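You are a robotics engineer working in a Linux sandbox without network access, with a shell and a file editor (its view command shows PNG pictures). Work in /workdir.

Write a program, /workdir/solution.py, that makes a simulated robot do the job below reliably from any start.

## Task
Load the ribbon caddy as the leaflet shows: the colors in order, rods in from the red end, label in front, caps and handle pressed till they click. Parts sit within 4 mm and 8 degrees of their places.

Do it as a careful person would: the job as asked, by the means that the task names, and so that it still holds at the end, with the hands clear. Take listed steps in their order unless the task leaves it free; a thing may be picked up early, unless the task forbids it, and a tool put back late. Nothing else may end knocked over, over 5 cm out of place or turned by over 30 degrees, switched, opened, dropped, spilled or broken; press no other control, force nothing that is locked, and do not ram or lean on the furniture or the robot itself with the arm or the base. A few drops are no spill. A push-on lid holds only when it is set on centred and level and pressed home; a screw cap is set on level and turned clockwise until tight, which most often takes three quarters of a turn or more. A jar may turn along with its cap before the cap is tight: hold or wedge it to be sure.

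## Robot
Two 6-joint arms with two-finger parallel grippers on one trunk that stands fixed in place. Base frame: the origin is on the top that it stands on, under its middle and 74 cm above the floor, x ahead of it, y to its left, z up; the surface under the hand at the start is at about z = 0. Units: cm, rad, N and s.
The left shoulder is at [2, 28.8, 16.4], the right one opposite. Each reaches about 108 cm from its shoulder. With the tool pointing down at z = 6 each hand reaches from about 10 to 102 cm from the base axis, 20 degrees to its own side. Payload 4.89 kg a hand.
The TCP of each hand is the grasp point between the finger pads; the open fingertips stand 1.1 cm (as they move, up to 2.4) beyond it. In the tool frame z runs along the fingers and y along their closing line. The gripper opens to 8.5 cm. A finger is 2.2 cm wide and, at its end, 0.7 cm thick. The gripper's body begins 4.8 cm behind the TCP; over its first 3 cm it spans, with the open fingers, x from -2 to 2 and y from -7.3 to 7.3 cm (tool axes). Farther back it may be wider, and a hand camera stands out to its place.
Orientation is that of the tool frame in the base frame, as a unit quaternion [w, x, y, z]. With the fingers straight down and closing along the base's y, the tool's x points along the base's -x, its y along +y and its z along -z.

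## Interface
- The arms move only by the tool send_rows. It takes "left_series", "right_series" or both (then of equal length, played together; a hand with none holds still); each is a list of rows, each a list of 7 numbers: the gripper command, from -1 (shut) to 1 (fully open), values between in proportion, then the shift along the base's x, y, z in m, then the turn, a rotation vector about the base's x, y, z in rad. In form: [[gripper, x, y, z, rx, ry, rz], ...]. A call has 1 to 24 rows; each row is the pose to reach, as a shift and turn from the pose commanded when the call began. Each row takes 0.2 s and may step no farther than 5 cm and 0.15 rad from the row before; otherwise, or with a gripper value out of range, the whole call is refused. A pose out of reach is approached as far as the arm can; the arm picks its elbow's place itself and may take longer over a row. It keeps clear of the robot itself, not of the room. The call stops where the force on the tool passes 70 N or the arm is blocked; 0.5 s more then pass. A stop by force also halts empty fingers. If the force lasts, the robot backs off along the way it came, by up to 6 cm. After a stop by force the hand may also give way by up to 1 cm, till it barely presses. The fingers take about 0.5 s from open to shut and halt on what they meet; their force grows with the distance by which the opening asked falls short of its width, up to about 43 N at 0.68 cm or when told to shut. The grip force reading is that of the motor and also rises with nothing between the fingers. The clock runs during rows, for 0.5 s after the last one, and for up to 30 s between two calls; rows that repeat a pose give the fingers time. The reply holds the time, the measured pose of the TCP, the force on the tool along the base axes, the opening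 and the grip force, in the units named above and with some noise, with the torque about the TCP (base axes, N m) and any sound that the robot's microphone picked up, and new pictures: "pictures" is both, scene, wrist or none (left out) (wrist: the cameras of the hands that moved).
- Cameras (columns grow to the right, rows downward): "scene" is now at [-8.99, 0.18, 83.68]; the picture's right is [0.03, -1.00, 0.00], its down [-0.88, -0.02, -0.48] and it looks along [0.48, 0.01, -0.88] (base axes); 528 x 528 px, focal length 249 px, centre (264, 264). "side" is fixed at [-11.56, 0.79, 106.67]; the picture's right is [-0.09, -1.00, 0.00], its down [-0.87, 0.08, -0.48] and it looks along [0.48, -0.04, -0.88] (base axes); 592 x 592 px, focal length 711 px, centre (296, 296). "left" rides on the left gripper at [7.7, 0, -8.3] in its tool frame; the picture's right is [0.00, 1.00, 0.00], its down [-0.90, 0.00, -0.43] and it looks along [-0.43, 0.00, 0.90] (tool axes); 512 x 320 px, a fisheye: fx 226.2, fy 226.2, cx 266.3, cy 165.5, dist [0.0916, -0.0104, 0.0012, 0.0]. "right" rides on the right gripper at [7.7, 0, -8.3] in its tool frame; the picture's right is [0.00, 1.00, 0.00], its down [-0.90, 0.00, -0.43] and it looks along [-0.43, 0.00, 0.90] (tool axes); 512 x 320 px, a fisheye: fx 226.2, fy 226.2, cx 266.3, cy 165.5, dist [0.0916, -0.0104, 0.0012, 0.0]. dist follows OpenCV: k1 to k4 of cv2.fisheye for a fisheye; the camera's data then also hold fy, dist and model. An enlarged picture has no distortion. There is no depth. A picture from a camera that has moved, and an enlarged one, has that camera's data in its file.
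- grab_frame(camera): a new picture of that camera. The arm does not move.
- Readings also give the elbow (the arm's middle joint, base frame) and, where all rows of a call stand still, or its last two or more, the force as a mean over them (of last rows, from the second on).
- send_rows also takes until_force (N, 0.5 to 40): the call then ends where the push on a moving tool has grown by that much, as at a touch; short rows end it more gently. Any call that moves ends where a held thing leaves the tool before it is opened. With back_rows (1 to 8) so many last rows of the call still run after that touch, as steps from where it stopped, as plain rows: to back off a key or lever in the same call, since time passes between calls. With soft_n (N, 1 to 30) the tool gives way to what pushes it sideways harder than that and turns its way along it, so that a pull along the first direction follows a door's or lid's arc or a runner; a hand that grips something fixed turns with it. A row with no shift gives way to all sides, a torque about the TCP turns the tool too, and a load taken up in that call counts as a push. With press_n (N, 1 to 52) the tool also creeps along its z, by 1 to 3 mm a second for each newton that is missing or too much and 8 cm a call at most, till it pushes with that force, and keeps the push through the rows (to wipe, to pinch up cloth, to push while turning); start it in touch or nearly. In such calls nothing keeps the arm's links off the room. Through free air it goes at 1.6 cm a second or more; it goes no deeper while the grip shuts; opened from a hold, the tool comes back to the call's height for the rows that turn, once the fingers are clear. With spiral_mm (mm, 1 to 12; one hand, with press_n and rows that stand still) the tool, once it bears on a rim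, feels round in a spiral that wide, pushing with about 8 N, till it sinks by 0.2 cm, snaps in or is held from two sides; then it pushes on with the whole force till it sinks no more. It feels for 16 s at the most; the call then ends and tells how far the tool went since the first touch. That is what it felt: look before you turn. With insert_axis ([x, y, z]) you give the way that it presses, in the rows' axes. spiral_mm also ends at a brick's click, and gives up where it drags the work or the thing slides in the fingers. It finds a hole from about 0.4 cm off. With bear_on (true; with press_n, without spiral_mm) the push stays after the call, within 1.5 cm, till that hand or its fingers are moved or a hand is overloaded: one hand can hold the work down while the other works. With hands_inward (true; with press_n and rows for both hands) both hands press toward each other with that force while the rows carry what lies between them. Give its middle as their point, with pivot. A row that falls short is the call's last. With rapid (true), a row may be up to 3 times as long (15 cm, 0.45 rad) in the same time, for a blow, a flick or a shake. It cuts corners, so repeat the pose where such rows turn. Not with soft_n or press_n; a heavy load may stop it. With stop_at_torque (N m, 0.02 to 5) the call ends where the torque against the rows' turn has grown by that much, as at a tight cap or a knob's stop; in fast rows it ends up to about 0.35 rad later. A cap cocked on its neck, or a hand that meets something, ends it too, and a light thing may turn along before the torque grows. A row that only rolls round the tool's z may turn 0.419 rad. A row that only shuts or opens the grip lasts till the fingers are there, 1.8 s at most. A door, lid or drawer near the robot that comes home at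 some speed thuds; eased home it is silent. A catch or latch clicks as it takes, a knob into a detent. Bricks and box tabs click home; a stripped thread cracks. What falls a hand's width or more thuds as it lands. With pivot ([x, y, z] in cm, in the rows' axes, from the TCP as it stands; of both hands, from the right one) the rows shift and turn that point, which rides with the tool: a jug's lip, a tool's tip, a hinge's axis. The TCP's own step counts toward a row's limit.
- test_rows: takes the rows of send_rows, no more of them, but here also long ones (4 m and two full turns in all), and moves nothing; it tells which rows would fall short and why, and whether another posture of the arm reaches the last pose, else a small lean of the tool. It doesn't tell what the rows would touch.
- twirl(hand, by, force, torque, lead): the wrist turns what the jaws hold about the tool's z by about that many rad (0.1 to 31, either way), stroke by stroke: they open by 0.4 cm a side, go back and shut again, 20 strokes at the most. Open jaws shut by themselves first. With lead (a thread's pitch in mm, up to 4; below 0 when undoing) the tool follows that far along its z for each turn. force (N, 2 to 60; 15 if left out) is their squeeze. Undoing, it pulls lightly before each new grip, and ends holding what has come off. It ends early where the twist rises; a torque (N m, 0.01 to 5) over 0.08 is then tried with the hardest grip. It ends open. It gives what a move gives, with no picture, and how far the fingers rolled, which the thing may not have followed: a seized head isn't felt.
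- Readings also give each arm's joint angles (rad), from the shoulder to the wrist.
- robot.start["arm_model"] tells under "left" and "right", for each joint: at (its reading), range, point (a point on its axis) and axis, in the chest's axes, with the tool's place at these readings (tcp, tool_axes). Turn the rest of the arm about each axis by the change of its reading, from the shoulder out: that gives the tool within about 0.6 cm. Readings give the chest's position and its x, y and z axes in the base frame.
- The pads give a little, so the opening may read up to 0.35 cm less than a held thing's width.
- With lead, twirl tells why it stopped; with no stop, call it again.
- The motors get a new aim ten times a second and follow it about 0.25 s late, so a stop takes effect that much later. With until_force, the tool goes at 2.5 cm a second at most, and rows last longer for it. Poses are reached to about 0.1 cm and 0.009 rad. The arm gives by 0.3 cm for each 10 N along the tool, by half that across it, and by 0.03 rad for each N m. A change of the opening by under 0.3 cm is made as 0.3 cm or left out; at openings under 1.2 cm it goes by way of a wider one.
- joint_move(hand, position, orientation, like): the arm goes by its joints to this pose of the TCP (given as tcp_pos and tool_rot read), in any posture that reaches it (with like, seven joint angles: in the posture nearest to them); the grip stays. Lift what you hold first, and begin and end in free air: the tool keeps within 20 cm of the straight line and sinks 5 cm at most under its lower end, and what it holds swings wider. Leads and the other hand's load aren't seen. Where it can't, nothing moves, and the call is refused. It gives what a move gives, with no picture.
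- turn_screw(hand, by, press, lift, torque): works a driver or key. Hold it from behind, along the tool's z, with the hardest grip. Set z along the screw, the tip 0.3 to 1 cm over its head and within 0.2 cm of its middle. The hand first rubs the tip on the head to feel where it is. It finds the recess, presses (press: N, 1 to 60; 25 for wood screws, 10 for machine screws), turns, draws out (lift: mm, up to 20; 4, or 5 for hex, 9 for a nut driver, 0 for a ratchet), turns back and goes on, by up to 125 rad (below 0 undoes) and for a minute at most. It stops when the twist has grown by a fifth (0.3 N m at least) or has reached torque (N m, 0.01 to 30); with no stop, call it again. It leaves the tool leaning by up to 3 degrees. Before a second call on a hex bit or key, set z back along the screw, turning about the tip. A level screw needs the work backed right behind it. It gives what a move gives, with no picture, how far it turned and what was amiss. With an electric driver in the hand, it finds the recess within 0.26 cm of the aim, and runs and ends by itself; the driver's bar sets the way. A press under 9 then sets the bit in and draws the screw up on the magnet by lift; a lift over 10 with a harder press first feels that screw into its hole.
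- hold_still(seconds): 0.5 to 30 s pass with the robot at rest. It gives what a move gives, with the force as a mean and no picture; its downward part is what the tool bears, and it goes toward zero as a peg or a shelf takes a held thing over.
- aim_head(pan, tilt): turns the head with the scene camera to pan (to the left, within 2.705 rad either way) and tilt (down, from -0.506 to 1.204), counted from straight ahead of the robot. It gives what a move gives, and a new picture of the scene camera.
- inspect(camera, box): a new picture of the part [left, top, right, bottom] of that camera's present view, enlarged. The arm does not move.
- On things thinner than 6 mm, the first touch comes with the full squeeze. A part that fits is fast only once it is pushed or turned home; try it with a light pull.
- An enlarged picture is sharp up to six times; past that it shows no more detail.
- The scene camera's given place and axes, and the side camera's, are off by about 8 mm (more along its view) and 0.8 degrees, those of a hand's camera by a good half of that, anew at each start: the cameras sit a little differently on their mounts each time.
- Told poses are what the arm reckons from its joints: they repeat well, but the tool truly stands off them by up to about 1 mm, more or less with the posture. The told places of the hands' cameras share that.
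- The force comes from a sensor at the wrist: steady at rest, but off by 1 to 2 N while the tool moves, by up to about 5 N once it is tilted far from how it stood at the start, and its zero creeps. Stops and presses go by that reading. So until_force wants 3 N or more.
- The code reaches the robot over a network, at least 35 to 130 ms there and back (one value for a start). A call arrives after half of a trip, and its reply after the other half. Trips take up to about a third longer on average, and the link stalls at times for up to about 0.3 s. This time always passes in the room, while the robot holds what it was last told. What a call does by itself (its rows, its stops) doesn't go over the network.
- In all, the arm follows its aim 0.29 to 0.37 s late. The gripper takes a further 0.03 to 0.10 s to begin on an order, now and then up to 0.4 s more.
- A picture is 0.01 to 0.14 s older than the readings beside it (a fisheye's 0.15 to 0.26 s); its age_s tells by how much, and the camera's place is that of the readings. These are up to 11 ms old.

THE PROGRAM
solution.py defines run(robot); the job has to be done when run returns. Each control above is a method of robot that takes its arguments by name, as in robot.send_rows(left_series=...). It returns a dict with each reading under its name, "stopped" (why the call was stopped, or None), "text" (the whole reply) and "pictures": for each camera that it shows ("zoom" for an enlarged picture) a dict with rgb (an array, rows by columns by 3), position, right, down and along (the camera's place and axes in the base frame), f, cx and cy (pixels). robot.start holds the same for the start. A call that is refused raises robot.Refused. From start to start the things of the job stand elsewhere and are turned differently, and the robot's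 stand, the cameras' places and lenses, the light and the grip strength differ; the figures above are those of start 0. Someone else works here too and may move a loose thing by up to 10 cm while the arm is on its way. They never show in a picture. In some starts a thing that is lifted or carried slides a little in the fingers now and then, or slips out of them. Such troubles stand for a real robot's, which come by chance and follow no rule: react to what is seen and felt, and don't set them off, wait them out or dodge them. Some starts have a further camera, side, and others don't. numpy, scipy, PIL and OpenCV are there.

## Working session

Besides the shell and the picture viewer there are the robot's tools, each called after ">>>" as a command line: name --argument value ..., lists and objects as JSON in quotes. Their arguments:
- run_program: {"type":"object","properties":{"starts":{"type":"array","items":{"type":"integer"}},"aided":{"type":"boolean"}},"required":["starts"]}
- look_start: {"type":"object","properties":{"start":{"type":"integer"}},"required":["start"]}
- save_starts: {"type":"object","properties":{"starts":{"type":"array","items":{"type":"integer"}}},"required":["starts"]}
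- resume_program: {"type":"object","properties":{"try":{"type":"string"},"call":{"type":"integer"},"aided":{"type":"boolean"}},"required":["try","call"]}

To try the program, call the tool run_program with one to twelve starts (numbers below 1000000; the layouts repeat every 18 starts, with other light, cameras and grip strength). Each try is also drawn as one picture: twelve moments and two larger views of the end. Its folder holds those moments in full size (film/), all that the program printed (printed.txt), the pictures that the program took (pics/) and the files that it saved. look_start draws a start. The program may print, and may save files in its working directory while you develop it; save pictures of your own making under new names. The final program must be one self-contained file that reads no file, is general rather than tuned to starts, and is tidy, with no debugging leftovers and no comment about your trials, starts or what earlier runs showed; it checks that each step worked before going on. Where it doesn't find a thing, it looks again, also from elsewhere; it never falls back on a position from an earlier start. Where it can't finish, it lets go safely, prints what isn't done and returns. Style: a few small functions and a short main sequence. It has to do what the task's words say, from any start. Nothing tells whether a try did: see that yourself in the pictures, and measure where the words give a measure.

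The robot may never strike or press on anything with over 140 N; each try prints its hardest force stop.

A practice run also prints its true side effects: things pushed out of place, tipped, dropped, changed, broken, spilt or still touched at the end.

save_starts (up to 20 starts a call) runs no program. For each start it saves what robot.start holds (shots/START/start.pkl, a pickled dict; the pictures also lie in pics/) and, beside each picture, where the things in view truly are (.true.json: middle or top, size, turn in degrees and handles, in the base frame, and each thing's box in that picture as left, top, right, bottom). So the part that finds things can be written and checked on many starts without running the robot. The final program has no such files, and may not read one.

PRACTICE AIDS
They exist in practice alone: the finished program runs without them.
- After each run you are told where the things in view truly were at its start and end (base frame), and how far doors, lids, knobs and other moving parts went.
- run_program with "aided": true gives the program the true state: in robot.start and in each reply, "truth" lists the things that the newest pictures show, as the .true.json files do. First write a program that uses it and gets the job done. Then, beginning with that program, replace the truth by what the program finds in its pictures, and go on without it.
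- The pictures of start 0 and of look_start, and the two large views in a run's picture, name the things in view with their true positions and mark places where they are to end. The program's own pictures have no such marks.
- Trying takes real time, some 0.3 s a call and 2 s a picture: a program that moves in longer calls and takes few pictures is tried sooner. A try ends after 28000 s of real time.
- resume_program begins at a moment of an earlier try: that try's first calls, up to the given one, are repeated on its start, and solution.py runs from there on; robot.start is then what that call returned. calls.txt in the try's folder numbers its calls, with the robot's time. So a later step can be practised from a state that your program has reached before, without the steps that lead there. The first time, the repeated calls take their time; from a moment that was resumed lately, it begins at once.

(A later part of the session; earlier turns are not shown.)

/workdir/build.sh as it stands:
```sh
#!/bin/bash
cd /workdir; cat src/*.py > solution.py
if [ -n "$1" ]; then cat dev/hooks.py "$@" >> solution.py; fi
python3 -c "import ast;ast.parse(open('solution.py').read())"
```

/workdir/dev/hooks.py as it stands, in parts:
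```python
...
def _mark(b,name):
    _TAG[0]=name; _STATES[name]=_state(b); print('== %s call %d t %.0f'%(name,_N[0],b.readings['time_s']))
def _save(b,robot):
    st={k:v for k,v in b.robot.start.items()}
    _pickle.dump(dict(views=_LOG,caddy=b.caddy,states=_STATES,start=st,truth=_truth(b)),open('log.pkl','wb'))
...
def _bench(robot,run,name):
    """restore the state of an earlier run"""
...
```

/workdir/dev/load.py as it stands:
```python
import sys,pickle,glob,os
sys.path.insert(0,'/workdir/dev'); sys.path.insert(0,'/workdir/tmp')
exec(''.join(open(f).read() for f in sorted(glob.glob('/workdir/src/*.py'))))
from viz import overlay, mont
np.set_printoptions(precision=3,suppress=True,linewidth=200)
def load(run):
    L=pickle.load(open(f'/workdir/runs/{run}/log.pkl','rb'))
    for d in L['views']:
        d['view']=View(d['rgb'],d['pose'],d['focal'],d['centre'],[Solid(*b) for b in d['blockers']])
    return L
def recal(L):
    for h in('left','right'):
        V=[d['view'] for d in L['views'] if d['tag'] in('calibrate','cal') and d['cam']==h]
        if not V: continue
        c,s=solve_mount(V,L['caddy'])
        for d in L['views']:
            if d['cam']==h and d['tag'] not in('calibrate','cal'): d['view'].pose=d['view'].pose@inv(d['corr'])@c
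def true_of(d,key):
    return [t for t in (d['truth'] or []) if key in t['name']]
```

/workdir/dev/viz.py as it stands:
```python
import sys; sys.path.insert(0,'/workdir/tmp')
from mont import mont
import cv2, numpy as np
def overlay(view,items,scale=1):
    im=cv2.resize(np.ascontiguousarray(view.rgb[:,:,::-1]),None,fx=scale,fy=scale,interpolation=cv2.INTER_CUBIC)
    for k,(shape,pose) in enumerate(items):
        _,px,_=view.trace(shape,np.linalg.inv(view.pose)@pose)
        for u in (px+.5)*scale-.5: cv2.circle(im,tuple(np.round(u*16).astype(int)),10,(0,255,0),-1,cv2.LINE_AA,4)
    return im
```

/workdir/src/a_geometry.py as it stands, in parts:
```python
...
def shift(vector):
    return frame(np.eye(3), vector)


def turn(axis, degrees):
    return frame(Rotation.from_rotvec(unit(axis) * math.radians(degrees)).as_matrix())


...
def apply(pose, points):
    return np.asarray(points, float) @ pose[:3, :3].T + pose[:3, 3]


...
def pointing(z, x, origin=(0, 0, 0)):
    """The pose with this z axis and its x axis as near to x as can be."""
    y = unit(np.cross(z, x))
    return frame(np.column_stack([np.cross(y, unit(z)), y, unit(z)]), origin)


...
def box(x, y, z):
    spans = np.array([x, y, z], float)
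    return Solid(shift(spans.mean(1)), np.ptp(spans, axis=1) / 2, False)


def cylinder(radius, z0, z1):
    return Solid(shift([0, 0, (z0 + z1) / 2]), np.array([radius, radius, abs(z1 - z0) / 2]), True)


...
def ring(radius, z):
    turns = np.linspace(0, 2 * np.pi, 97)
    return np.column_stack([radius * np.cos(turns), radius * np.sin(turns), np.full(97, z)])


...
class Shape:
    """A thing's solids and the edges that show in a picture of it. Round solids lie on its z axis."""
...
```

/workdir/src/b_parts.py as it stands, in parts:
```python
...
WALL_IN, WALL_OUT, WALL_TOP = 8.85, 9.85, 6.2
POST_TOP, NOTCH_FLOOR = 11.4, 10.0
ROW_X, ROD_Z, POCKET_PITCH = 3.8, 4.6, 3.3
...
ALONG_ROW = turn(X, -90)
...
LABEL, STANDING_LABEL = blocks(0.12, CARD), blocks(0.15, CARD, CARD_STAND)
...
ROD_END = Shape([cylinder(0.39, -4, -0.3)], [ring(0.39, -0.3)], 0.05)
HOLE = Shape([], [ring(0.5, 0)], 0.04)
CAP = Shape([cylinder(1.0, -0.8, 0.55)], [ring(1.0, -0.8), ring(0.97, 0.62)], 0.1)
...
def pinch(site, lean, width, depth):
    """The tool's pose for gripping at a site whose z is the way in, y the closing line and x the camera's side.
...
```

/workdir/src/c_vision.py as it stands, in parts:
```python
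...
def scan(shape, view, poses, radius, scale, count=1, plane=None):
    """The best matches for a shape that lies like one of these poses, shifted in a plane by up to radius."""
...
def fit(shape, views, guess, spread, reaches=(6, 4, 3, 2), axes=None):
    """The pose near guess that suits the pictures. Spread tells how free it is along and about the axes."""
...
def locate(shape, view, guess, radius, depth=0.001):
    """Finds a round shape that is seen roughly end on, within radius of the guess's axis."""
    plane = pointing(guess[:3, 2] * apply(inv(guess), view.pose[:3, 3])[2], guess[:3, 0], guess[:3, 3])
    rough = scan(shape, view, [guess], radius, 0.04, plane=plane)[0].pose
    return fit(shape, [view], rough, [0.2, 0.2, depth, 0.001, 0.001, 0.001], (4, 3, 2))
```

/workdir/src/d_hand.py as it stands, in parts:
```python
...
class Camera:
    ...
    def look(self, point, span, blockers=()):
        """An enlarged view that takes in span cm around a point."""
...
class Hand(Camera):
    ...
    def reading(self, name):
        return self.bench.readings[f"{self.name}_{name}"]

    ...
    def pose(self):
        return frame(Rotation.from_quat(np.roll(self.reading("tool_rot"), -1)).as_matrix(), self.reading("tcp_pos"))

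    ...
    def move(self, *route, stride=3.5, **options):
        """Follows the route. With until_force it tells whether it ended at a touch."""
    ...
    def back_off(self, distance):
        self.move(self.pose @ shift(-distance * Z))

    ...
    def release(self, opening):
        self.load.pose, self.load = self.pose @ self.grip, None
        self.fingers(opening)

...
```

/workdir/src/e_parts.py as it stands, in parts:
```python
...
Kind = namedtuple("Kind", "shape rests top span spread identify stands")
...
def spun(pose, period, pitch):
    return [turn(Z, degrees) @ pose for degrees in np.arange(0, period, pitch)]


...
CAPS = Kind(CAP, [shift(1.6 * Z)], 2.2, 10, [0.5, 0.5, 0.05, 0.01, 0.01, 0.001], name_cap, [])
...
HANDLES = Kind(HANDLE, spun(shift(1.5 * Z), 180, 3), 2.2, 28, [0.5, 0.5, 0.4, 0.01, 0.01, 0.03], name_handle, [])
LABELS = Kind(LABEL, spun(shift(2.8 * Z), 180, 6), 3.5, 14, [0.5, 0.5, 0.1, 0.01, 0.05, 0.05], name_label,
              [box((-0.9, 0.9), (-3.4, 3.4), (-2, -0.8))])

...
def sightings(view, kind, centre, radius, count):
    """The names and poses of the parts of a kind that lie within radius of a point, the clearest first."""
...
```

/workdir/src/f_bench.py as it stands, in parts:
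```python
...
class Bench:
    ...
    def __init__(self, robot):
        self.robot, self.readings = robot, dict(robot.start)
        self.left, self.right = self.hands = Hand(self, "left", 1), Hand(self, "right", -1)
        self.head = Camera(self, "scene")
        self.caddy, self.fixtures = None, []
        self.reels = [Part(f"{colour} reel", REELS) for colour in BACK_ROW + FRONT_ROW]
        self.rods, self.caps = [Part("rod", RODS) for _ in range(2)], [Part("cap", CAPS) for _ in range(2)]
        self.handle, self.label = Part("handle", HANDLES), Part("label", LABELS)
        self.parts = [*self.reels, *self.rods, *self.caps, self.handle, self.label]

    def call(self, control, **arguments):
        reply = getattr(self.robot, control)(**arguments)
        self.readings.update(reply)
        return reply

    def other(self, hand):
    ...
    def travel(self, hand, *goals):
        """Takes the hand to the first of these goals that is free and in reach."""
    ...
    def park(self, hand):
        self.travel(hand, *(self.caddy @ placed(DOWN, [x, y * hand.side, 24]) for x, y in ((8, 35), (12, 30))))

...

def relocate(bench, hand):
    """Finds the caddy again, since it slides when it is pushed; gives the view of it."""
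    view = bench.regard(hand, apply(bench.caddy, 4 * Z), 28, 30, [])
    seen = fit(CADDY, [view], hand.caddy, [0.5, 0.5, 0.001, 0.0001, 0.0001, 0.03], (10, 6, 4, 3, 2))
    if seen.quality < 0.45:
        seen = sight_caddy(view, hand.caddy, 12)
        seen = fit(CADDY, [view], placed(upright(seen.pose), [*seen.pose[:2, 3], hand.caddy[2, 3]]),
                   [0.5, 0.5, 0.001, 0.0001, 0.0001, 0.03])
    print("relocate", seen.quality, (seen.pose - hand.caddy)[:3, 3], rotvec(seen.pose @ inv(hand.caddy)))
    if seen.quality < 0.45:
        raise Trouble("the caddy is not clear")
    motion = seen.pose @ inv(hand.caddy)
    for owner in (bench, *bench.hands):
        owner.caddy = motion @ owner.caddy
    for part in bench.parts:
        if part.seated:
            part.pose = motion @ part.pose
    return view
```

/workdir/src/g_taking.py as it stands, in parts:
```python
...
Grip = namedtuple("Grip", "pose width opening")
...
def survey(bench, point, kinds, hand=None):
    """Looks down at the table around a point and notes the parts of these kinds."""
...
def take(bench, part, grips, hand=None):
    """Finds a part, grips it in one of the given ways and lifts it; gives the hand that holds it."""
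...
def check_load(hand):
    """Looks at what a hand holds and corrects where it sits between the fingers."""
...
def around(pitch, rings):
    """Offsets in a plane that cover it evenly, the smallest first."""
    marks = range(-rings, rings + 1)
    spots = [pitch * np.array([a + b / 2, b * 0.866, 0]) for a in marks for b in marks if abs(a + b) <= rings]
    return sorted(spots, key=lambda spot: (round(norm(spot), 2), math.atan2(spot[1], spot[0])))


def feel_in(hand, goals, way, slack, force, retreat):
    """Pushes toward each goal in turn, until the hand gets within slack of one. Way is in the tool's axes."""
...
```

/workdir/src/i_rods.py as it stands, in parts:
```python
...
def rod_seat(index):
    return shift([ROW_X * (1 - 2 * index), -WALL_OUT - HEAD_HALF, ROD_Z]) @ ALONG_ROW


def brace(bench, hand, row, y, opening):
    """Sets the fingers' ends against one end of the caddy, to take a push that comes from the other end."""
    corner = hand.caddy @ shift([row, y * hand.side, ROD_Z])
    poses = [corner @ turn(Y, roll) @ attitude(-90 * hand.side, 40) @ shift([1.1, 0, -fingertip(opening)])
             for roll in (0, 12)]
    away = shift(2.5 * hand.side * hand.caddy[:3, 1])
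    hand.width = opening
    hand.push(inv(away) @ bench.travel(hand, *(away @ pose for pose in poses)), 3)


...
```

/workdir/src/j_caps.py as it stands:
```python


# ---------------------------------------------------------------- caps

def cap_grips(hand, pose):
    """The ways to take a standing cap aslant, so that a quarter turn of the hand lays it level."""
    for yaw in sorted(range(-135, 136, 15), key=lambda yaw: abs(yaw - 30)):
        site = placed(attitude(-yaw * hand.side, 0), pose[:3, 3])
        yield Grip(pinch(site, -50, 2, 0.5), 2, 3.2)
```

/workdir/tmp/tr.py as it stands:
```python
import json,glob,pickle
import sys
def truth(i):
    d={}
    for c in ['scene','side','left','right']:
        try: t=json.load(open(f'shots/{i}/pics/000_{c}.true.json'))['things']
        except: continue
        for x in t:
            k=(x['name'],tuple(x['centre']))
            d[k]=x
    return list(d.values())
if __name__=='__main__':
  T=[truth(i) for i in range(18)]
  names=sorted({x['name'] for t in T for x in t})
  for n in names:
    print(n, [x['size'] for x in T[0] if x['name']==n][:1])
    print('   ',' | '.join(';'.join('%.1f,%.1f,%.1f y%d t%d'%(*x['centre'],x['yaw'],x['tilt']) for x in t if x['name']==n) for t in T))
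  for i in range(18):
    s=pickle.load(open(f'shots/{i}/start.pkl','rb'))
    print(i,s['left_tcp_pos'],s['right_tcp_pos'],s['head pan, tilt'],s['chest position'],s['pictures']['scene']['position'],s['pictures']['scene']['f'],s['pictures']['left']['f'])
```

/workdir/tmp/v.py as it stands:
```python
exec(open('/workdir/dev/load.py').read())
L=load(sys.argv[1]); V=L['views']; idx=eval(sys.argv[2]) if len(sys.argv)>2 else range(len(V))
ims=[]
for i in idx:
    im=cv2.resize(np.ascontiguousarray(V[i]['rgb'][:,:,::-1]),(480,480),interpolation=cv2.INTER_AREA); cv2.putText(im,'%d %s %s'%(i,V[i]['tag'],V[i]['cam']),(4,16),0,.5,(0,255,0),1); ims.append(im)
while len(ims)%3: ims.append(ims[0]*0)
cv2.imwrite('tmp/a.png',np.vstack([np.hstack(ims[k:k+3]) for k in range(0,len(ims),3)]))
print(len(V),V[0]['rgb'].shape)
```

View /workdir/tmp/a.png

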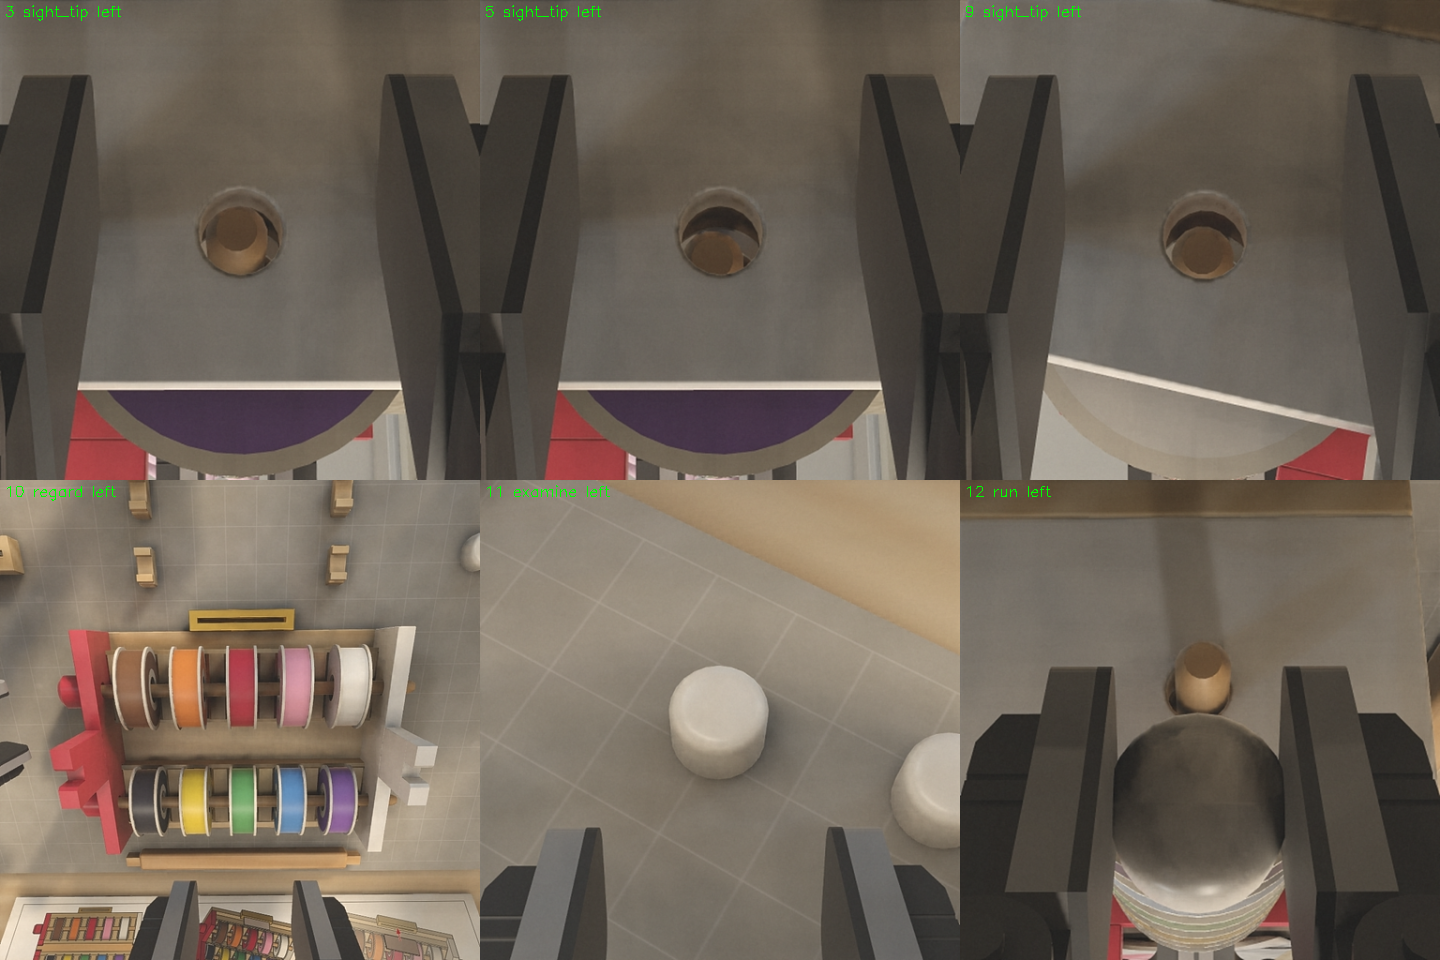

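```bash
cd /workdir && sed -i 's/attitude(-90 \* hand.side, 40)/attitude(-90 * hand.side, 45)/' src/i_rods.py && cat > tmp/t.py <<'EOF'
exec(open('/workdir/dev/load.py').read())
import time
L=load('022_start0'); d=L['views'][12]; v=d['view']
cap=d['tools']['left']@d['grips']['left']
print(cap[:3,3], [t for t in d['truth'] if 'cap' in t['name'] or 'rod' in t['name']])
c=locate(CAP,v,cap,.8,.2); print(c.quality,c.pose[:3,3])
c2=fit(CAP,[v],c.pose,[.3,.01,.3,.001,.1,.001],axes=d['tools']['left']); print(c2.quality,c2.pose[:3,3],c2.pose[:3,2],cap[:3,2])
g=d['caddy']@shift([ROW_X,WALL_OUT+1.1,ROD_Z])@ALONG_ROW
T=Shape([cylinder(0.39, -1, -0.3)], [ring(0.39, -0.3),ring(.27,0)], 0.04)
t=locate(T,v,g,.8); print(t.quality,t.pose[:3,3],g[:3,3])
t2=locate(ROD_END,v,g,.8); print(t2.quality,t2.pose[:3,3],g[:3,3])
e=L['views'][11]; ce=[s for s in sightings(e['view'],CAPS,e['point'],1.7,1)]; print(ce[0][1][:3,3])
cv2.imwrite('tmp/a.png',np.hstack([overlay(v,[(CAP,c2.pose),(T,t.pose)],1.5),overlay(e['view'],[(CAP,ce[0][1])],1.5)]))
EOF
python3 tmp/t.py
```

```text
[33.283 10.405  6.882] [{'name': 'red headed rod', 'centre': [33.4, -2.9, 4.5], 'size': [2.0, 2.0, 22.4], 'yaw': -180.0, 'tilt': 90, 'foot_top_z': [3.3, 5.7]}, {'name': 'red headed rod', 'centre': [25.8, -3.0, 4.5], 'size': [2.0, 2.0, 22.4], 'yaw': -180.0, 'tilt': 90, 'foot_top_z': [3.3, 5.7]}, {'name': 'white rod cap', 'centre': [33.3, 10.4, 7.0], 'size': [2.0, 2.0, 1.6], 'yaw': -180.0, 'tilt': 91, 'foot_top_z': [5.6, 8.4]}, {'name': 'white rod cap', 'centre': [17.0, 17.0, 1.6], 'size': [2.0, 2.0, 1.6], 'yaw': 149.0, 'tilt': 0, 'foot_top_z': [0.8, 2.4]}]
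0.4460707744447863 [33.232 10.177  7.423]
0.3799998026420757 [33.237 10.224  7.407] [0.003 1.    0.027] [ 0.003  1.    -0.005]
0.4489726493790659 [33.356  8.203  4.464] [33.27   8.202  4.527]
0.23832203343497493 [32.501  8.201  4.192] [33.27   8.202  4.527]
[17.945 12.229  1.556]
```

View /workdir/tmp/a.png

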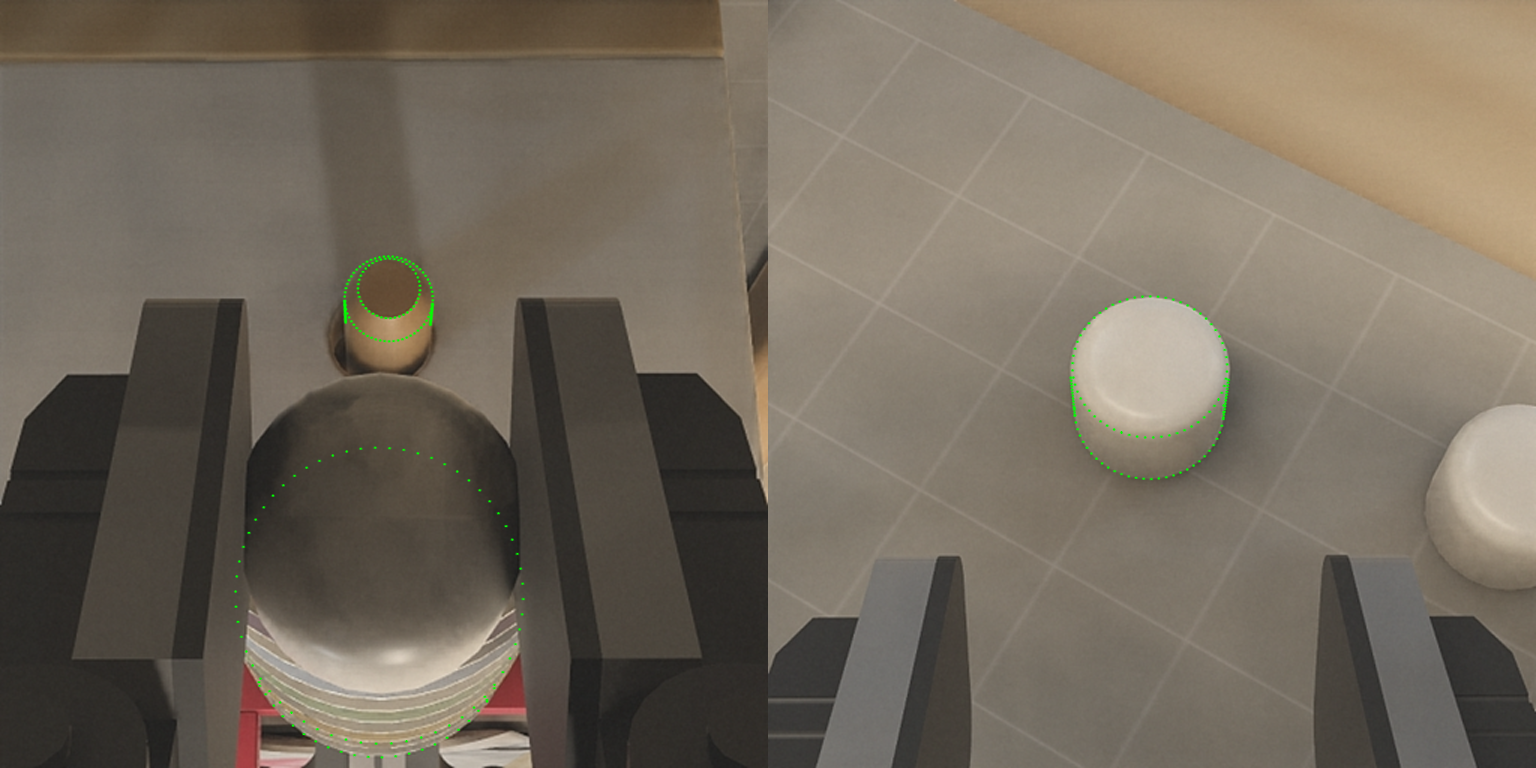

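```bash
cd /workdir && python3 - <<'EOF'
p='src/b_parts.py'; s=open(p).read()
s=s.replace("HOLE = Shape(","ROD_STUB = Shape([cylinder(0.39, -1, -0.3)], [ring(0.39, -0.3), ring(0.27, 0)], 0.04)\nHOLE = Shape(")
open(p,'w').write(s)
EOF
cat > dev/peek.py <<'EOF'
def run(robot):
    b=_bench(robot,'022_start0','cap0')
    h=b.left; r=b.right; h.width=0; r.width=0
    try:
        tip=h.caddy@shift([ROW_X,WALL_OUT+1.1,ROD_Z])@ALONG_ROW
        seen=locate(ROD_STUB,h.look(tip[:3,3],4),tip,.8); print(seen.quality,seen.pose[:3,3]); tip=seen.pose
        h.move(tip@shift(2*Z)@inv(h.grip))
        check_load(h)
        h.grip=pointing(h.grip[:3,2],Y,h.grip[:3,3])
        h.move(tip@shift(1.1*Z)@inv(h.grip))
        def show(rep): print('cap y %.2f'%((h.pose@h.grip)[1,3]-tip[1,3]),(h.pose@h.grip-tip)[[0,2],3],'R %.2f'%(r.pose[1,3]-R0),np.array(h.reading('wrist_force')),np.array(r.reading('wrist_force')),h.reading('opening'),[l for l in rep['text'].split('\n') if 'click' in l.lower() or 'sound' in l.lower()])
        R0=r.pose[1,3]
        for k in range(22):
            row=lambda y:[[-1,0,y/100,0,0,0,0]]*2
            rep=b.call('send_rows',left_series=row(-.12),right_series=row(.12 if h.reading('wrist_force')[1]>6 else 0)); show(rep)
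            if h.reading('wrist_force')[1]>38: break
        h.look(tip[:3,3],6)
        _mark(b,'pressed')
    finally: _save(b,robot)
EOF
./build.sh dev/peek.py
```

```text
(no output)
```

>>> resume_program --try "022_start0" --call 462 --aided true

```text
start 0: the program ran to its end; ended at 620 s after 27 calls; force stops 0; side effects: rc caddy is still touched; rc rod0 is still touched; rc cap0 is still touched; picture: runs/023_start0/film.png
truly, at the start (base frame, cm): purple satin reel middle [28.0, -19.7, 1.7], turned -90.0 degrees; blue satin reel middle [29.0, 15.3, 1.7], turned 73.0 degrees; green satin reel middle [30.9, -34.4, 1.7], turned 121.0 degrees; yellow satin reel middle [37.0, 13.8, 1.7], turned -90.0 degrees; black satin reel middle [39.3, -22.6, 1.7], turned 45.0 degrees; white satin reel middle [14.7, 28.5, 1.7], turned 116.0 degrees; pink satin reel middle [40.7, -31.3, 1.7], turned -138.0 degrees; red satin reel middle [36.6, 30.7, 1.4], turned -134.0 degrees; orange satin reel middle [25.4, -26.2, 1.7], turned -87.0 degrees; brown satin reel middle [43.3, 22.6, 1.4], turned -171.0 degrees; red headed rod middle [18.6, -2.9, 2.4], turned -180.0 degrees; red headed rod middle [15.0, -2.9, 2.4], turned -180.0 degrees; caddy label middle [18.0, -20.2, 2.8], turned -90.0 degrees; white rod cap middle [18.0, 12.3, 1.6], turned -90.0 degrees; white rod cap middle [17.0, 17.0, 1.6], turned 149.0 degrees; caddy handle middle [39.7, -2.7, 1.5], turned -90.0 degrees
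truly, at the end (base frame, cm): purple satin reel middle [33.4, 3.9, 4.6], turned 0.0 degrees; blue satin reel middle [33.4, 0.5, 4.6], turned 0.0 degrees; green satin reel middle [33.4, -2.8, 4.6], turned 180.0 degrees; yellow satin reel middle [33.4, -6.1, 4.6], turned 180.0 degrees; black satin reel middle [33.3, -9.4, 4.6], turned 0.0 degrees; white satin reel middle [25.8, 3.9, 4.6], turned 0.0 degrees; pink satin reel middle [25.8, 0.5, 4.6], turned 180.0 degrees; red satin reel middle [25.8, -2.8, 4.6], turned 180.0 degrees; orange satin reel middle [25.8, -6.1, 4.6], turned 0.0 degrees; brown satin reel middle [25.7, -9.3, 4.6], turned 180.0 degrees; red headed rod middle [33.4, -3.0, 4.5], turned 180.0 degrees; red headed rod middle [25.8, -3.0, 4.5], turned -180.0 degrees; caddy label middle [18.0, -20.2, 2.8], turned -90.0 degrees; white rod cap middle [33.5, 8.1, 4.5], turned 180.0 degrees; white rod cap middle [17.0, 17.0, 1.6], turned 149.0 degrees; caddy handle middle [39.7, -2.7, 1.5], turned -90.0 degrees
0.38304196896927106 [33.33  8.2   4.47]
  load left moved [-0.12 -0.07  0.04] [-0.29 -2.21 -0.48] at [-0.85 -0.07  2.12]
cap y 0.99 [ 0.03 -0.03] R -0.01 [-0.8 -0.1  4.3] [-4.2  0.5 -1. ] 1.99 []
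cap y 0.92 [ 0.03 -0.01] R -0.01 [-1.2  0.5  4.6] [-4.4  0.5 -1. ] 1.99 []
cap y 0.78 [ 0.04 -0.03] R -0.01 [-1.   0.4  4. ] [-4.5  1.  -1.2] 1.99 []
cap y 0.70 [ 0.04 -0.03] R -0.01 [-0.7  0.2  3.8] [-4.5  0.7 -1.1] 1.99 []
cap y 0.59 [ 0.02 -0.03] R -0.01 [-0.8  0.9  3.9] [-4.4  0.8 -1. ] 1.99 []
cap y 0.48 [ 0.03 -0.03] R -0.01 [-0.8  0.4  3.5] [-4.2  0.7 -0.9] 1.99 []
cap y 0.27 [ 0.01 -0.03] R -0.01 [-0.7 -0.2  3.8] [-4.   0.6 -1.1] 1.99 []
cap y 0.19 [ 0.03 -0.04] R -0.01 [-0.6  0.8  4.1] [-4.5  0.3 -1. ] 1.99 []
cap y 0.10 [ 0.05 -0.03] R -0.01 [-1.2  0.8  3.8] [-4.2  0.3 -1. ] 1.99 []
cap y 0.02 [ 0.04 -0.03] R -0.01 [-1.4  0.6  3.8] [-4.5  0.6 -0.9] 1.99 []
cap y -0.19 [ 0.05 -0.05] R -0.01 [-1.1  0.3  3.3] [-4.7  0.9 -0.8] 1.99 []
cap y -0.29 [ 0.04 -0.04] R -0.01 [-1.2  0.6  2.7] [-4.6  0.5 -1. ] 1.99 []
cap y -0.34 [ 0.04 -0.04] R -0.04 [-1.1  2.4  2.6] [-4.6 -1.4 -0.9] 1.99 []
cap y -0.38 [ 0.06 -0.03] R -0.07 [-1.2  7.7  2.7] [-4.5 -2.3 -1.2] 1.99 []
cap y -0.38 [ 0.06 -0.04] R -0.04 [-1.2  9.   2.5] [-4.4 -6.3 -1. ] 1.99 []
cap y -0.43 [ 0.07 -0.02] R -0.04 [-1.2 15.6  2.3] [ -4.7 -11.3   1. ] 1.99 []
cap y -0.44 [ 0.07 -0.03] R -0.05 [-2.2 20.   2.4] [ -4.3 -15.1  -1. ] 1.99 []
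  [484] sound [('heard', 'snap')]
cap y -0.47 [ 0.07 -0.01] R 0.03 [-1.4 20.3  2.6] [ -5.2 -16.6   0.7] 1.99 []
cap y -0.65 [ 0.08 -0.02] R 0.02 [-2.  20.1  2.9] [ -5.  -18.7  -0.7] 1.97 []
cap y -0.70 [ 0.08 -0.03] R 0.12 [-2.4 21.7  3. ] [ -4.9 -21.4  -1.3] 1.97 []
cap y -0.74 [ 0.08 -0.06] R 0.19 [-2.9 25.6  3.7] [ -5.  -24.8   0. ] 1.97 []
cap y -0.74 [ 0.08 -0.06] R 0.21 [-2.8 26.5  3.5] [ -4.6 -27.2   0.5] 1.97 []
== pressed call 489 t 620
```

```bash
cd /workdir && python3 tmp/v.py 023_start0; ls runs/023_start0/film
```

```text
3 (512, 512, 3)
00_471s.png
01_498s.png
02_498s.png
03_525s.png
04_525s.png
05_553s.png
06_553s.png
07_583s.png
08_583s.png
09_614s.png
10_614s.png
11_620s.png
```

View /workdir/tmp/a.png

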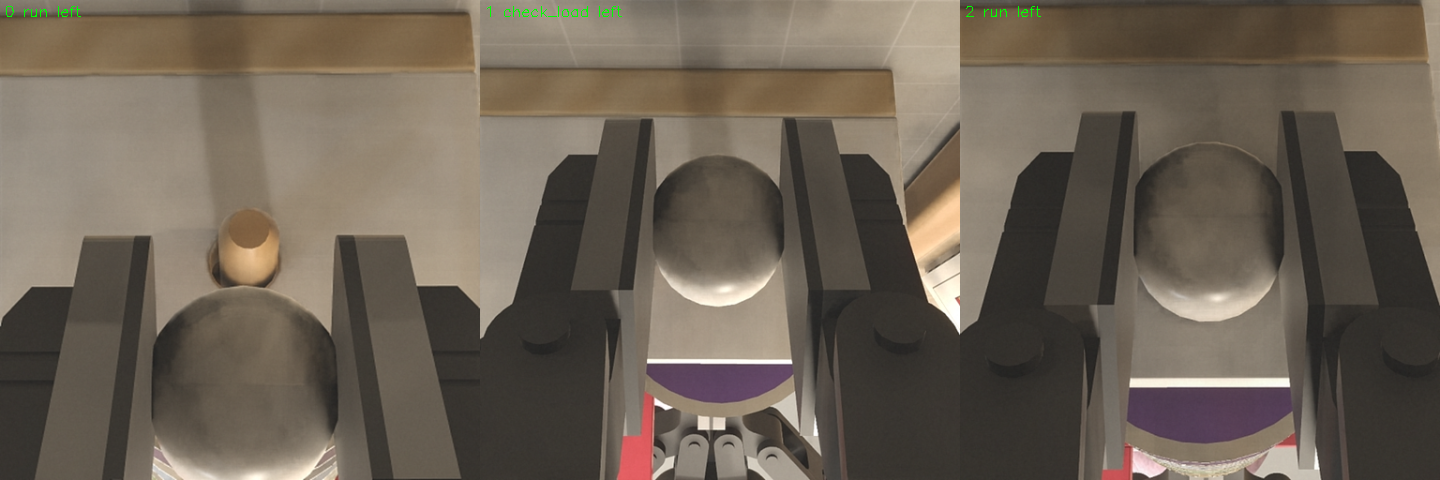

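```bash
cd /workdir && python3 - <<'EOF'
p='src/f_bench.py'; s=open(p).read()
s=s.replace("        self.caddy, self.fixtures = None, []\n","        self.caddy, self.fixtures, self.clicks = None, [], 0\n")
s=s.replace("""        self.readings.update(reply)
""","""        self.readings.update(reply)
        self.clicks += "snap" in (reply.get("heard") or "")
""")
s=s.replace("\n\n\n\n\ndef relocate","\n\n\ndef relocate")
open(p,'w').write(s+"\n\n")
p='src/g_taking.py'; s=open(p).read()
s+='''

def press(bench, ways, limit):
    """Presses with each hand of ways along its way, up to a click or this force, and eases off again."""
    def step(distance):
        series = [hand.series([shift(distance * way) @ hand.pose] * 2) for hand, way in ways.items()]
        bench.call("send_rows", **dict(pair for one in series for pair in one.items()))
        return np.mean([-way @ hand.reading("wrist_force") for hand, way in ways.items()])

    clicks, rest = bench.clicks, step(0)
    for _ in range(18):
        force = step(0.12) - rest
        print("press", force, [hand.pose[:3, 3] for hand in ways])
        if bench.clicks > clicks or force > limit:
            break
    step(-0.025 * force)


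'''
open(p,'w').write(s)
p='src/j_caps.py'; s=open(p).read().rstrip()+'''


def seat_cap(bench, cap):
    hand, helper, row = bench.left, bench.right, rod_seat(bench.caps.index(cap))[0, 3]
    take(bench, cap, cap_grips, hand)
    hand.grip = pointing(hand.grip[:3, 2], Y, hand.grip[:3, 3])
    brace(bench, helper, row, WALL_OUT + 1.65, 0)
    stub = hand.caddy @ shift([row, WALL_OUT + 1.1, ROD_Z]) @ ALONG_ROW
    bench.travel(hand, stub @ shift([0, -2.7, 2.5]) @ inv(hand.grip))
    seen = locate(ROD_STUB, hand.look(stub[:3, 3], 4), stub, 0.8)
    print("stub", seen.quality, (seen.pose - stub)[:3, 3])
    stub = seen.pose
    hand.move(stub @ shift(2 * Z) @ inv(hand.grip))
    check_load(hand)
    hand.grip, clicks = pointing(hand.grip[:3, 2], Y, hand.grip[:3, 3]), bench.clicks
    feel_in(hand, [stub @ shift(aside) @ inv(hand.grip) for aside in around(0.2, 2)], -hand.grip[:3, 2], 0.2, 4, 0.6)
    ways = {hand: -stub[:3, 2], helper: stub[:3, 2]}
    press(bench, ways, 26)
    hand.release(3)
    hand.back_off(4)
    if bench.clicks == clicks:
        brace(bench, hand, row, WALL_OUT + 1.9, 0)
        press(bench, ways, 40)
        hand.back_off(4)
    helper.back_off(4)
    cap.pose, cap.seated = stub, True


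'''
open(p,'w').write(s)
open('src/k_top.py','w').write('''# ---------------------------------------------------------------- handle and label

def crosswise(hand, pose):
    """The sites on a part that lies along its y from which the hand reaches down and closes across it."""
    ends = sorted((pose[:3, 1], -pose[:3, 1]), key=lambda end: -end[1] * hand.side)
    return [pointing(-Z, end, pose[:3, 3]) for end in ends]


def handle_grips(hand, pose):
    for lean in (0, 15, -15):
        for site in crosswise(hand, pose):
            yield Grip(pinch(site, lean, 1.6, 0.45), 1.6, 3)


def seat_handle(bench, handle):
    hand = take(bench, handle, handle_grips, bench.right)
    seat = hand.caddy @ shift((NOTCH_FLOOR + 0.7) * Z)
    seat = seat @ turn(Z, 0 if (hand.pose @ hand.grip)[1, 1] > 0 else 180)
    bench.travel(hand, shift(2.5 * Z) @ seat @ inv(hand.grip))
    hand.look(seat[:3, 3], 30)
    for end in (-1, 1):
        hand.look(apply(seat, [0, 9.3 * end, 1]), 6)
    bench.right.look(seat[:3, 3], 30)
    bench.head.look(seat[:3, 3], 30)


def label_grips(hand, pose):
    for lean in (0, 15, -15):
        for site in crosswise(hand, pose @ shift(1.7 * Z)):
            yield Grip(pinch(site, lean, 0.2, 1), 0.2, 2)


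''')
p='src/e_parts.py'; s=open(p).read()
s=s.replace("""LABELS = Kind(LABEL, spun(shift(2.8 * Z), 180, 6), 3.5, 14, [0.5, 0.5, 0.1, 0.01, 0.05, 0.05], name_label,
              [box((-0.9, 0.9), (-3.4, 3.4), (-2, -0.8))])""","""LABELS = Kind(STANDING_LABEL, spun(shift(2.8 * Z), 180, 6), 3.5, 14, [0.5, 0.5, 0.1, 0.01, 0.02, 0.05], name_label, [])""")
open(p,'w').write(s)
EOF
cat > dev/cap1.py <<'EOF'
def run(robot):
    b=_bench(robot,'022_start0','caps')
    try:
        for c in b.caps:
            _mark(b,'cap%d'%b.caps.index(c)); seat_cap(b,c); relocate(b,b.left)
        _mark(b,'handle')
        b.park(b.left)
        survey(b,apply(b.caddy,[10.3,0,2]),[HANDLES]); print(b.handle.pose)
        survey(b,apply(b.caddy,[-11.4,-17.5,2]),[LABELS]); print(b.label.pose)
        seat_handle(b,b.handle)
        _mark(b,'over')
    finally: _save(b,robot)
EOF
./build.sh dev/cap1.py
```

```text
(no output)
```

>>> resume_program --try "022_start0" --call 447 --aided true

```text
start 0: the program crashed; ended at 659 s after 71 calls; force stops 0; side effects: rc cap1 is still touched; picture: runs/024_start0/film.png
truly, at the start (base frame, cm): purple satin reel middle [28.0, -19.7, 1.7], turned -90.0 degrees; blue satin reel middle [29.0, 15.3, 1.7], turned 73.0 degrees; green satin reel middle [30.9, -34.4, 1.7], turned 121.0 degrees; yellow satin reel middle [37.0, 13.8, 1.7], turned -90.0 degrees; black satin reel middle [39.3, -22.6, 1.7], turned 45.0 degrees; white satin reel middle [14.7, 28.5, 1.7], turned 116.0 degrees; pink satin reel middle [40.7, -31.3, 1.7], turned -138.0 degrees; red satin reel middle [36.6, 30.7, 1.4], turned -134.0 degrees; orange satin reel middle [25.4, -26.2, 1.7], turned -87.0 degrees; brown satin reel middle [43.3, 22.6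, 1.4], turned -171.0 degrees; red headed rod middle [18.6, -2.9, 2.4], turned -180.0 degrees; red headed rod middle [15.0, -2.9, 2.4], turned -180.0 degrees; caddy label middle [18.0, -20.2, 2.8], turned -90.0 degrees; white rod cap middle [18.0, 12.3, 1.6], turned -90.0 degrees; white rod cap middle [17.0, 17.0, 1.6], turned 149.0 degrees; caddy handle middle [39.7, -2.7, 1.5], turned -90.0 degrees
truly, at the end (base frame, cm): purple satin reel middle [33.3, 3.9, 4.6], turned 0.0 degrees; blue satin reel middle [33.3, 0.6, 4.6], turned 0.0 degrees; green satin reel middle [33.3, -2.7, 4.6], turned -180.0 degrees; yellow satin reel middle [33.4, -6.0, 4.6], turned -180.0 degrees; black satin reel middle [33.4, -9.3, 4.6], turned 0.0 degrees; white satin reel middle [25.7, 3.9, 4.6], turned 0.0 degrees; pink satin reel middle [25.7, 0.5, 4.6], turned -180.0 degrees; red satin reel middle [25.7, -2.7, 4.6], turned -180.0 degrees; orange satin reel middle [25.8, -6.0, 4.6], turned 0.0 degrees; brown satin reel middle [25.8, -9.3, 4.6], turned -180.0 degrees; red headed rod middle [33.4, -2.9, 4.5], turned -180.0 degrees; red headed rod middle [25.8, -3.0, 4.5], turned -180.0 degrees; caddy label middle [18.0, -20.2, 2.8], turned -90.0 degrees; white rod cap middle [33.3, 8.1, 4.5], turned -180.0 degrees; white rod cap middle [17.0, 17.0, 6.7], turned 149.0 degrees; caddy handle middle [39.7, -2.7, 1.5], turned -90.0 degrees
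== cap0 call 447 t 573
  [453] push left left 0.02 F [-3.6  0.6  3.5]
  [459] push right left 0.03 F [-4.4  0.6 -1.1]
stub 0.2998882183315974 [-0.01  0.    0.42]
  load left moved [-0.02 -0.03 -0.01] [ 0.39 -0.99  0.37] at [-0.71 -0.03  2.1 ]
  [466] push left left 0.83 F [-0.4 -0.2  3.8]
  [468] push left left 0.80 F [-0.2  0.7  3.7]
  [470] push left left 0.80 F [-0.8  0.7  4.6]
  [472] push left left 0.81 F [-0.3  1.1  3.4]
  [474] push left left 0.83 F [-0.7  0.8  3.1]
  [476] push left left 0.84 F [0.2 0.4 3.1]
  [478] push left left 0.84 F [-0.8  0.6  3.8]
  [480] push left left 0.82 F [-1.   0.   4.1]
  [482] push left left 0.84 F [-0.7 -0.1  3.8]
  [484] push left left 0.78 F [-0.4  0.6  4.6]
  [486] push left left 0.83 F [-1.  -0.7  3.4]
  [488] push left left 0.02 F [-0.3  0.9  3.8]
press 2.950263644395596 [array([33.33,  9.87,  5.7 ]), array([ 33.24, -16.74,   5.67])]
press 6.949604369113578 [array([33.35,  9.84,  5.72]), array([ 33.25, -16.71,   5.68])]
press 10.999148249453928 [array([33.33,  9.83,  5.69]), array([ 33.24, -16.67,   5.71])]
press 14.298901833541636 [array([33.37,  9.82,  5.67]), array([ 33.24, -16.64,   5.72])]
  [494] sound [('heard', 'snap')]
press 17.898632378357537 [array([33.28,  9.76,  5.63]), array([ 33.27, -16.61,   5.72])]
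relocate 0.8299433278513945 [ 0.   -0.01 -0.  ] [ 0.  0. -0.]
== cap1 call 501 t 642
  [507] push left left -0.01 F [-4.1 -0.3  0.2]
  [513] push right left -0.01 F [-5.1  1.  -2. ]
Traceback (most recent call last):
  File "solution.py", line 1350, in run
    _mark(b,'cap%d'%b.caps.index(c)); seat_cap(b,c); relocate(b,b.left)
                                      ~~~~~~~~^^^^^
  File "solution.py", line 1202, in seat_cap
    bench.travel(hand, stub @ shift([0, -2.7, 2.5]) @ inv(hand.grip))
    ~~~~~~~~~~~~^^^^^^^^^^^^^^^^^^^^^^^^^^^^^^^^^^^^^^^^^^^^^^^^^^^^^
  File "solution.py", line 778, in travel
    raise NoWay(f"the {hand.name} hand finds no free way")
<run_path>.NoWay: the left hand finds no free way
```

```bash
cd /workdir && cat > tmp/t.py <<'EOF'
exec(open('/workdir/dev/load.py').read())
L=load('024_start0'); d=L['views'][1]; v=d['view']
g=d['caddy']@shift([ROW_X,WALL_OUT+1.1,ROD_Z])@ALONG_ROW
t=locate(ROD_STUB,v,g,.8); print(t.quality,t.pose[:3,3],g[:3,3])
print(scan(ROD_STUB,v,[g],.8,.04,3,plane=pointing(Y,X,g[:3,3])))
f=fit(ROD_STUB,[v],g,[.2,.2,.001,.001,.001,.001],(8,6,4,3,2)); print(f)
cv2.imwrite('tmp/a.png',np.hstack([overlay(v,[(ROD_STUB,t.pose)],1.5),overlay(v,[(ROD_STUB,f.pose)],1.5)]))
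EOF
python3 tmp/t.py; cat dev/fake.py
```

```text
0.2998882183315974 [33.259  8.203  4.943] [33.27   8.202  4.527]
[Fit(pose=array([[ 1.   , -0.001, -0.001, 33.35 ],
       [ 0.001, -0.001,  1.   ,  8.202],
       [-0.001, -1.   , -0.001,  4.487],
       [ 0.   ,  0.   ,  0.   ,  1.   ]]), quality=0.514500081539154), Fit(pose=array([[ 1.   , -0.001, -0.001, 32.47 ],
       [ 0.001, -0.001,  1.   ,  8.202],
       [-0.001, -1.   , -0.001,  3.727],
       [ 0.   ,  0.   ,  0.   ,  1.   ]]), quality=-1.0), Fit(pose=array([[ 1.   , -0.001, -0.001, 32.47 ],
       [ 0.001, -0.001,  1.   ,  8.202],
       [-0.001, -1.   , -0.001,  3.727],
       [ 0.   ,  0.   ,  0.   ,  1.   ]]), quality=-1.0)]
Fit(pose=array([[ 1.   , -0.001, -0.001, 33.319],
       [ 0.001, -0.001,  1.   ,  8.202],
       [-0.001, -1.   , -0.001,  4.473],
       [ 0.   ,  0.   ,  0.   ,  1.   ]]), quality=np.float64(0.41167201957171085))
# kinematic stand-in for planner tests
class Fake:
    def __init__(s,k):
        s.start=pickle.load(open(f'/workdir/shots/{k}/start.pkl','rb')); s.r={a:b for a,b in s.start.items()}; s.r['stopped']=None
        ch=frame(np.transpose(s.r['chest axes']),s.r['chest position']); s.arms={h:Arm(s.r['arm_model'][h],ch) for h in('left','right')}; s.n=0
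    def test_rows(s,**k): s.n+=1; return {'text':'every row is in reach'}
    def send_rows(s,**k):
        for h in ('left','right'):
            if h+'_series' not in k: continue
            A=s.arms[h]; q=np.array(s.r[h+'_joint angles']); P=frame(Rotation.from_quat(np.roll(s.r[h+'_tool_rot'],-1)).as_matrix(),s.r[h+'_tcp_pos'])
            for row in k[h+'_series']:
                pose=placed(twist([0,0,0,*row[4:]])@P,P[:3,3]+100*np.array(row[1:4]))
                for _ in range(4):
                    tool,pt,ax=A.stance(q); miss=np.r_[(pose-tool)[:3,3]/30,rotvec(pose@inv(tool))]
                    q=np.clip(q+np.linalg.lstsq(np.hstack([np.cross(ax,tool[:3,3]-pt)/30,ax]).T,miss,rcond=1e-3)[0],*A.limits)
            s.r[h+'_joint angles']=list(q); s.r[h+'_tcp_pos']=list(pose[:3,3]); s.r[h+'_tool_rot']=list(np.roll(Rotation.from_matrix(pose[:3,:3]).as_quat(),1)); s.r[h+'_opening']=(row[0]+1)*4.26
            s.r[h+'_elbow']=pt[3]
        return dict(s.r)
from tr import truth
def fake_bench(k):
    b=Bench(Fake(k)); T=truth(k)
    rod=max((t for t in T if 'headed' in t['name']),key=lambda t:t['centre'][0])['centre']
    b.caddy=shift([rod[0]+10.8,rod[1]+.25,0]); b.fixtures=WALLS+moved(LEAFLET.solids,shift([14.5,0,.5])@turn(Y,30))
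    for h in b.hands: h.caddy=b.caddy
    return b,T

def restore(b,S):
    b.caddy=S['caddy']; b.fixtures=[Solid(*x) for x in S['fixtures']]
    for p,(a,c,d) in zip(b.parts,S['parts']): p.pose,p.place,p.seated=a,c,d
    for h,s in zip(b.hands,S['hands']):
        for k,v in s.items(): setattr(h,k,v if k!='load' or v is None else b.parts[v])
```

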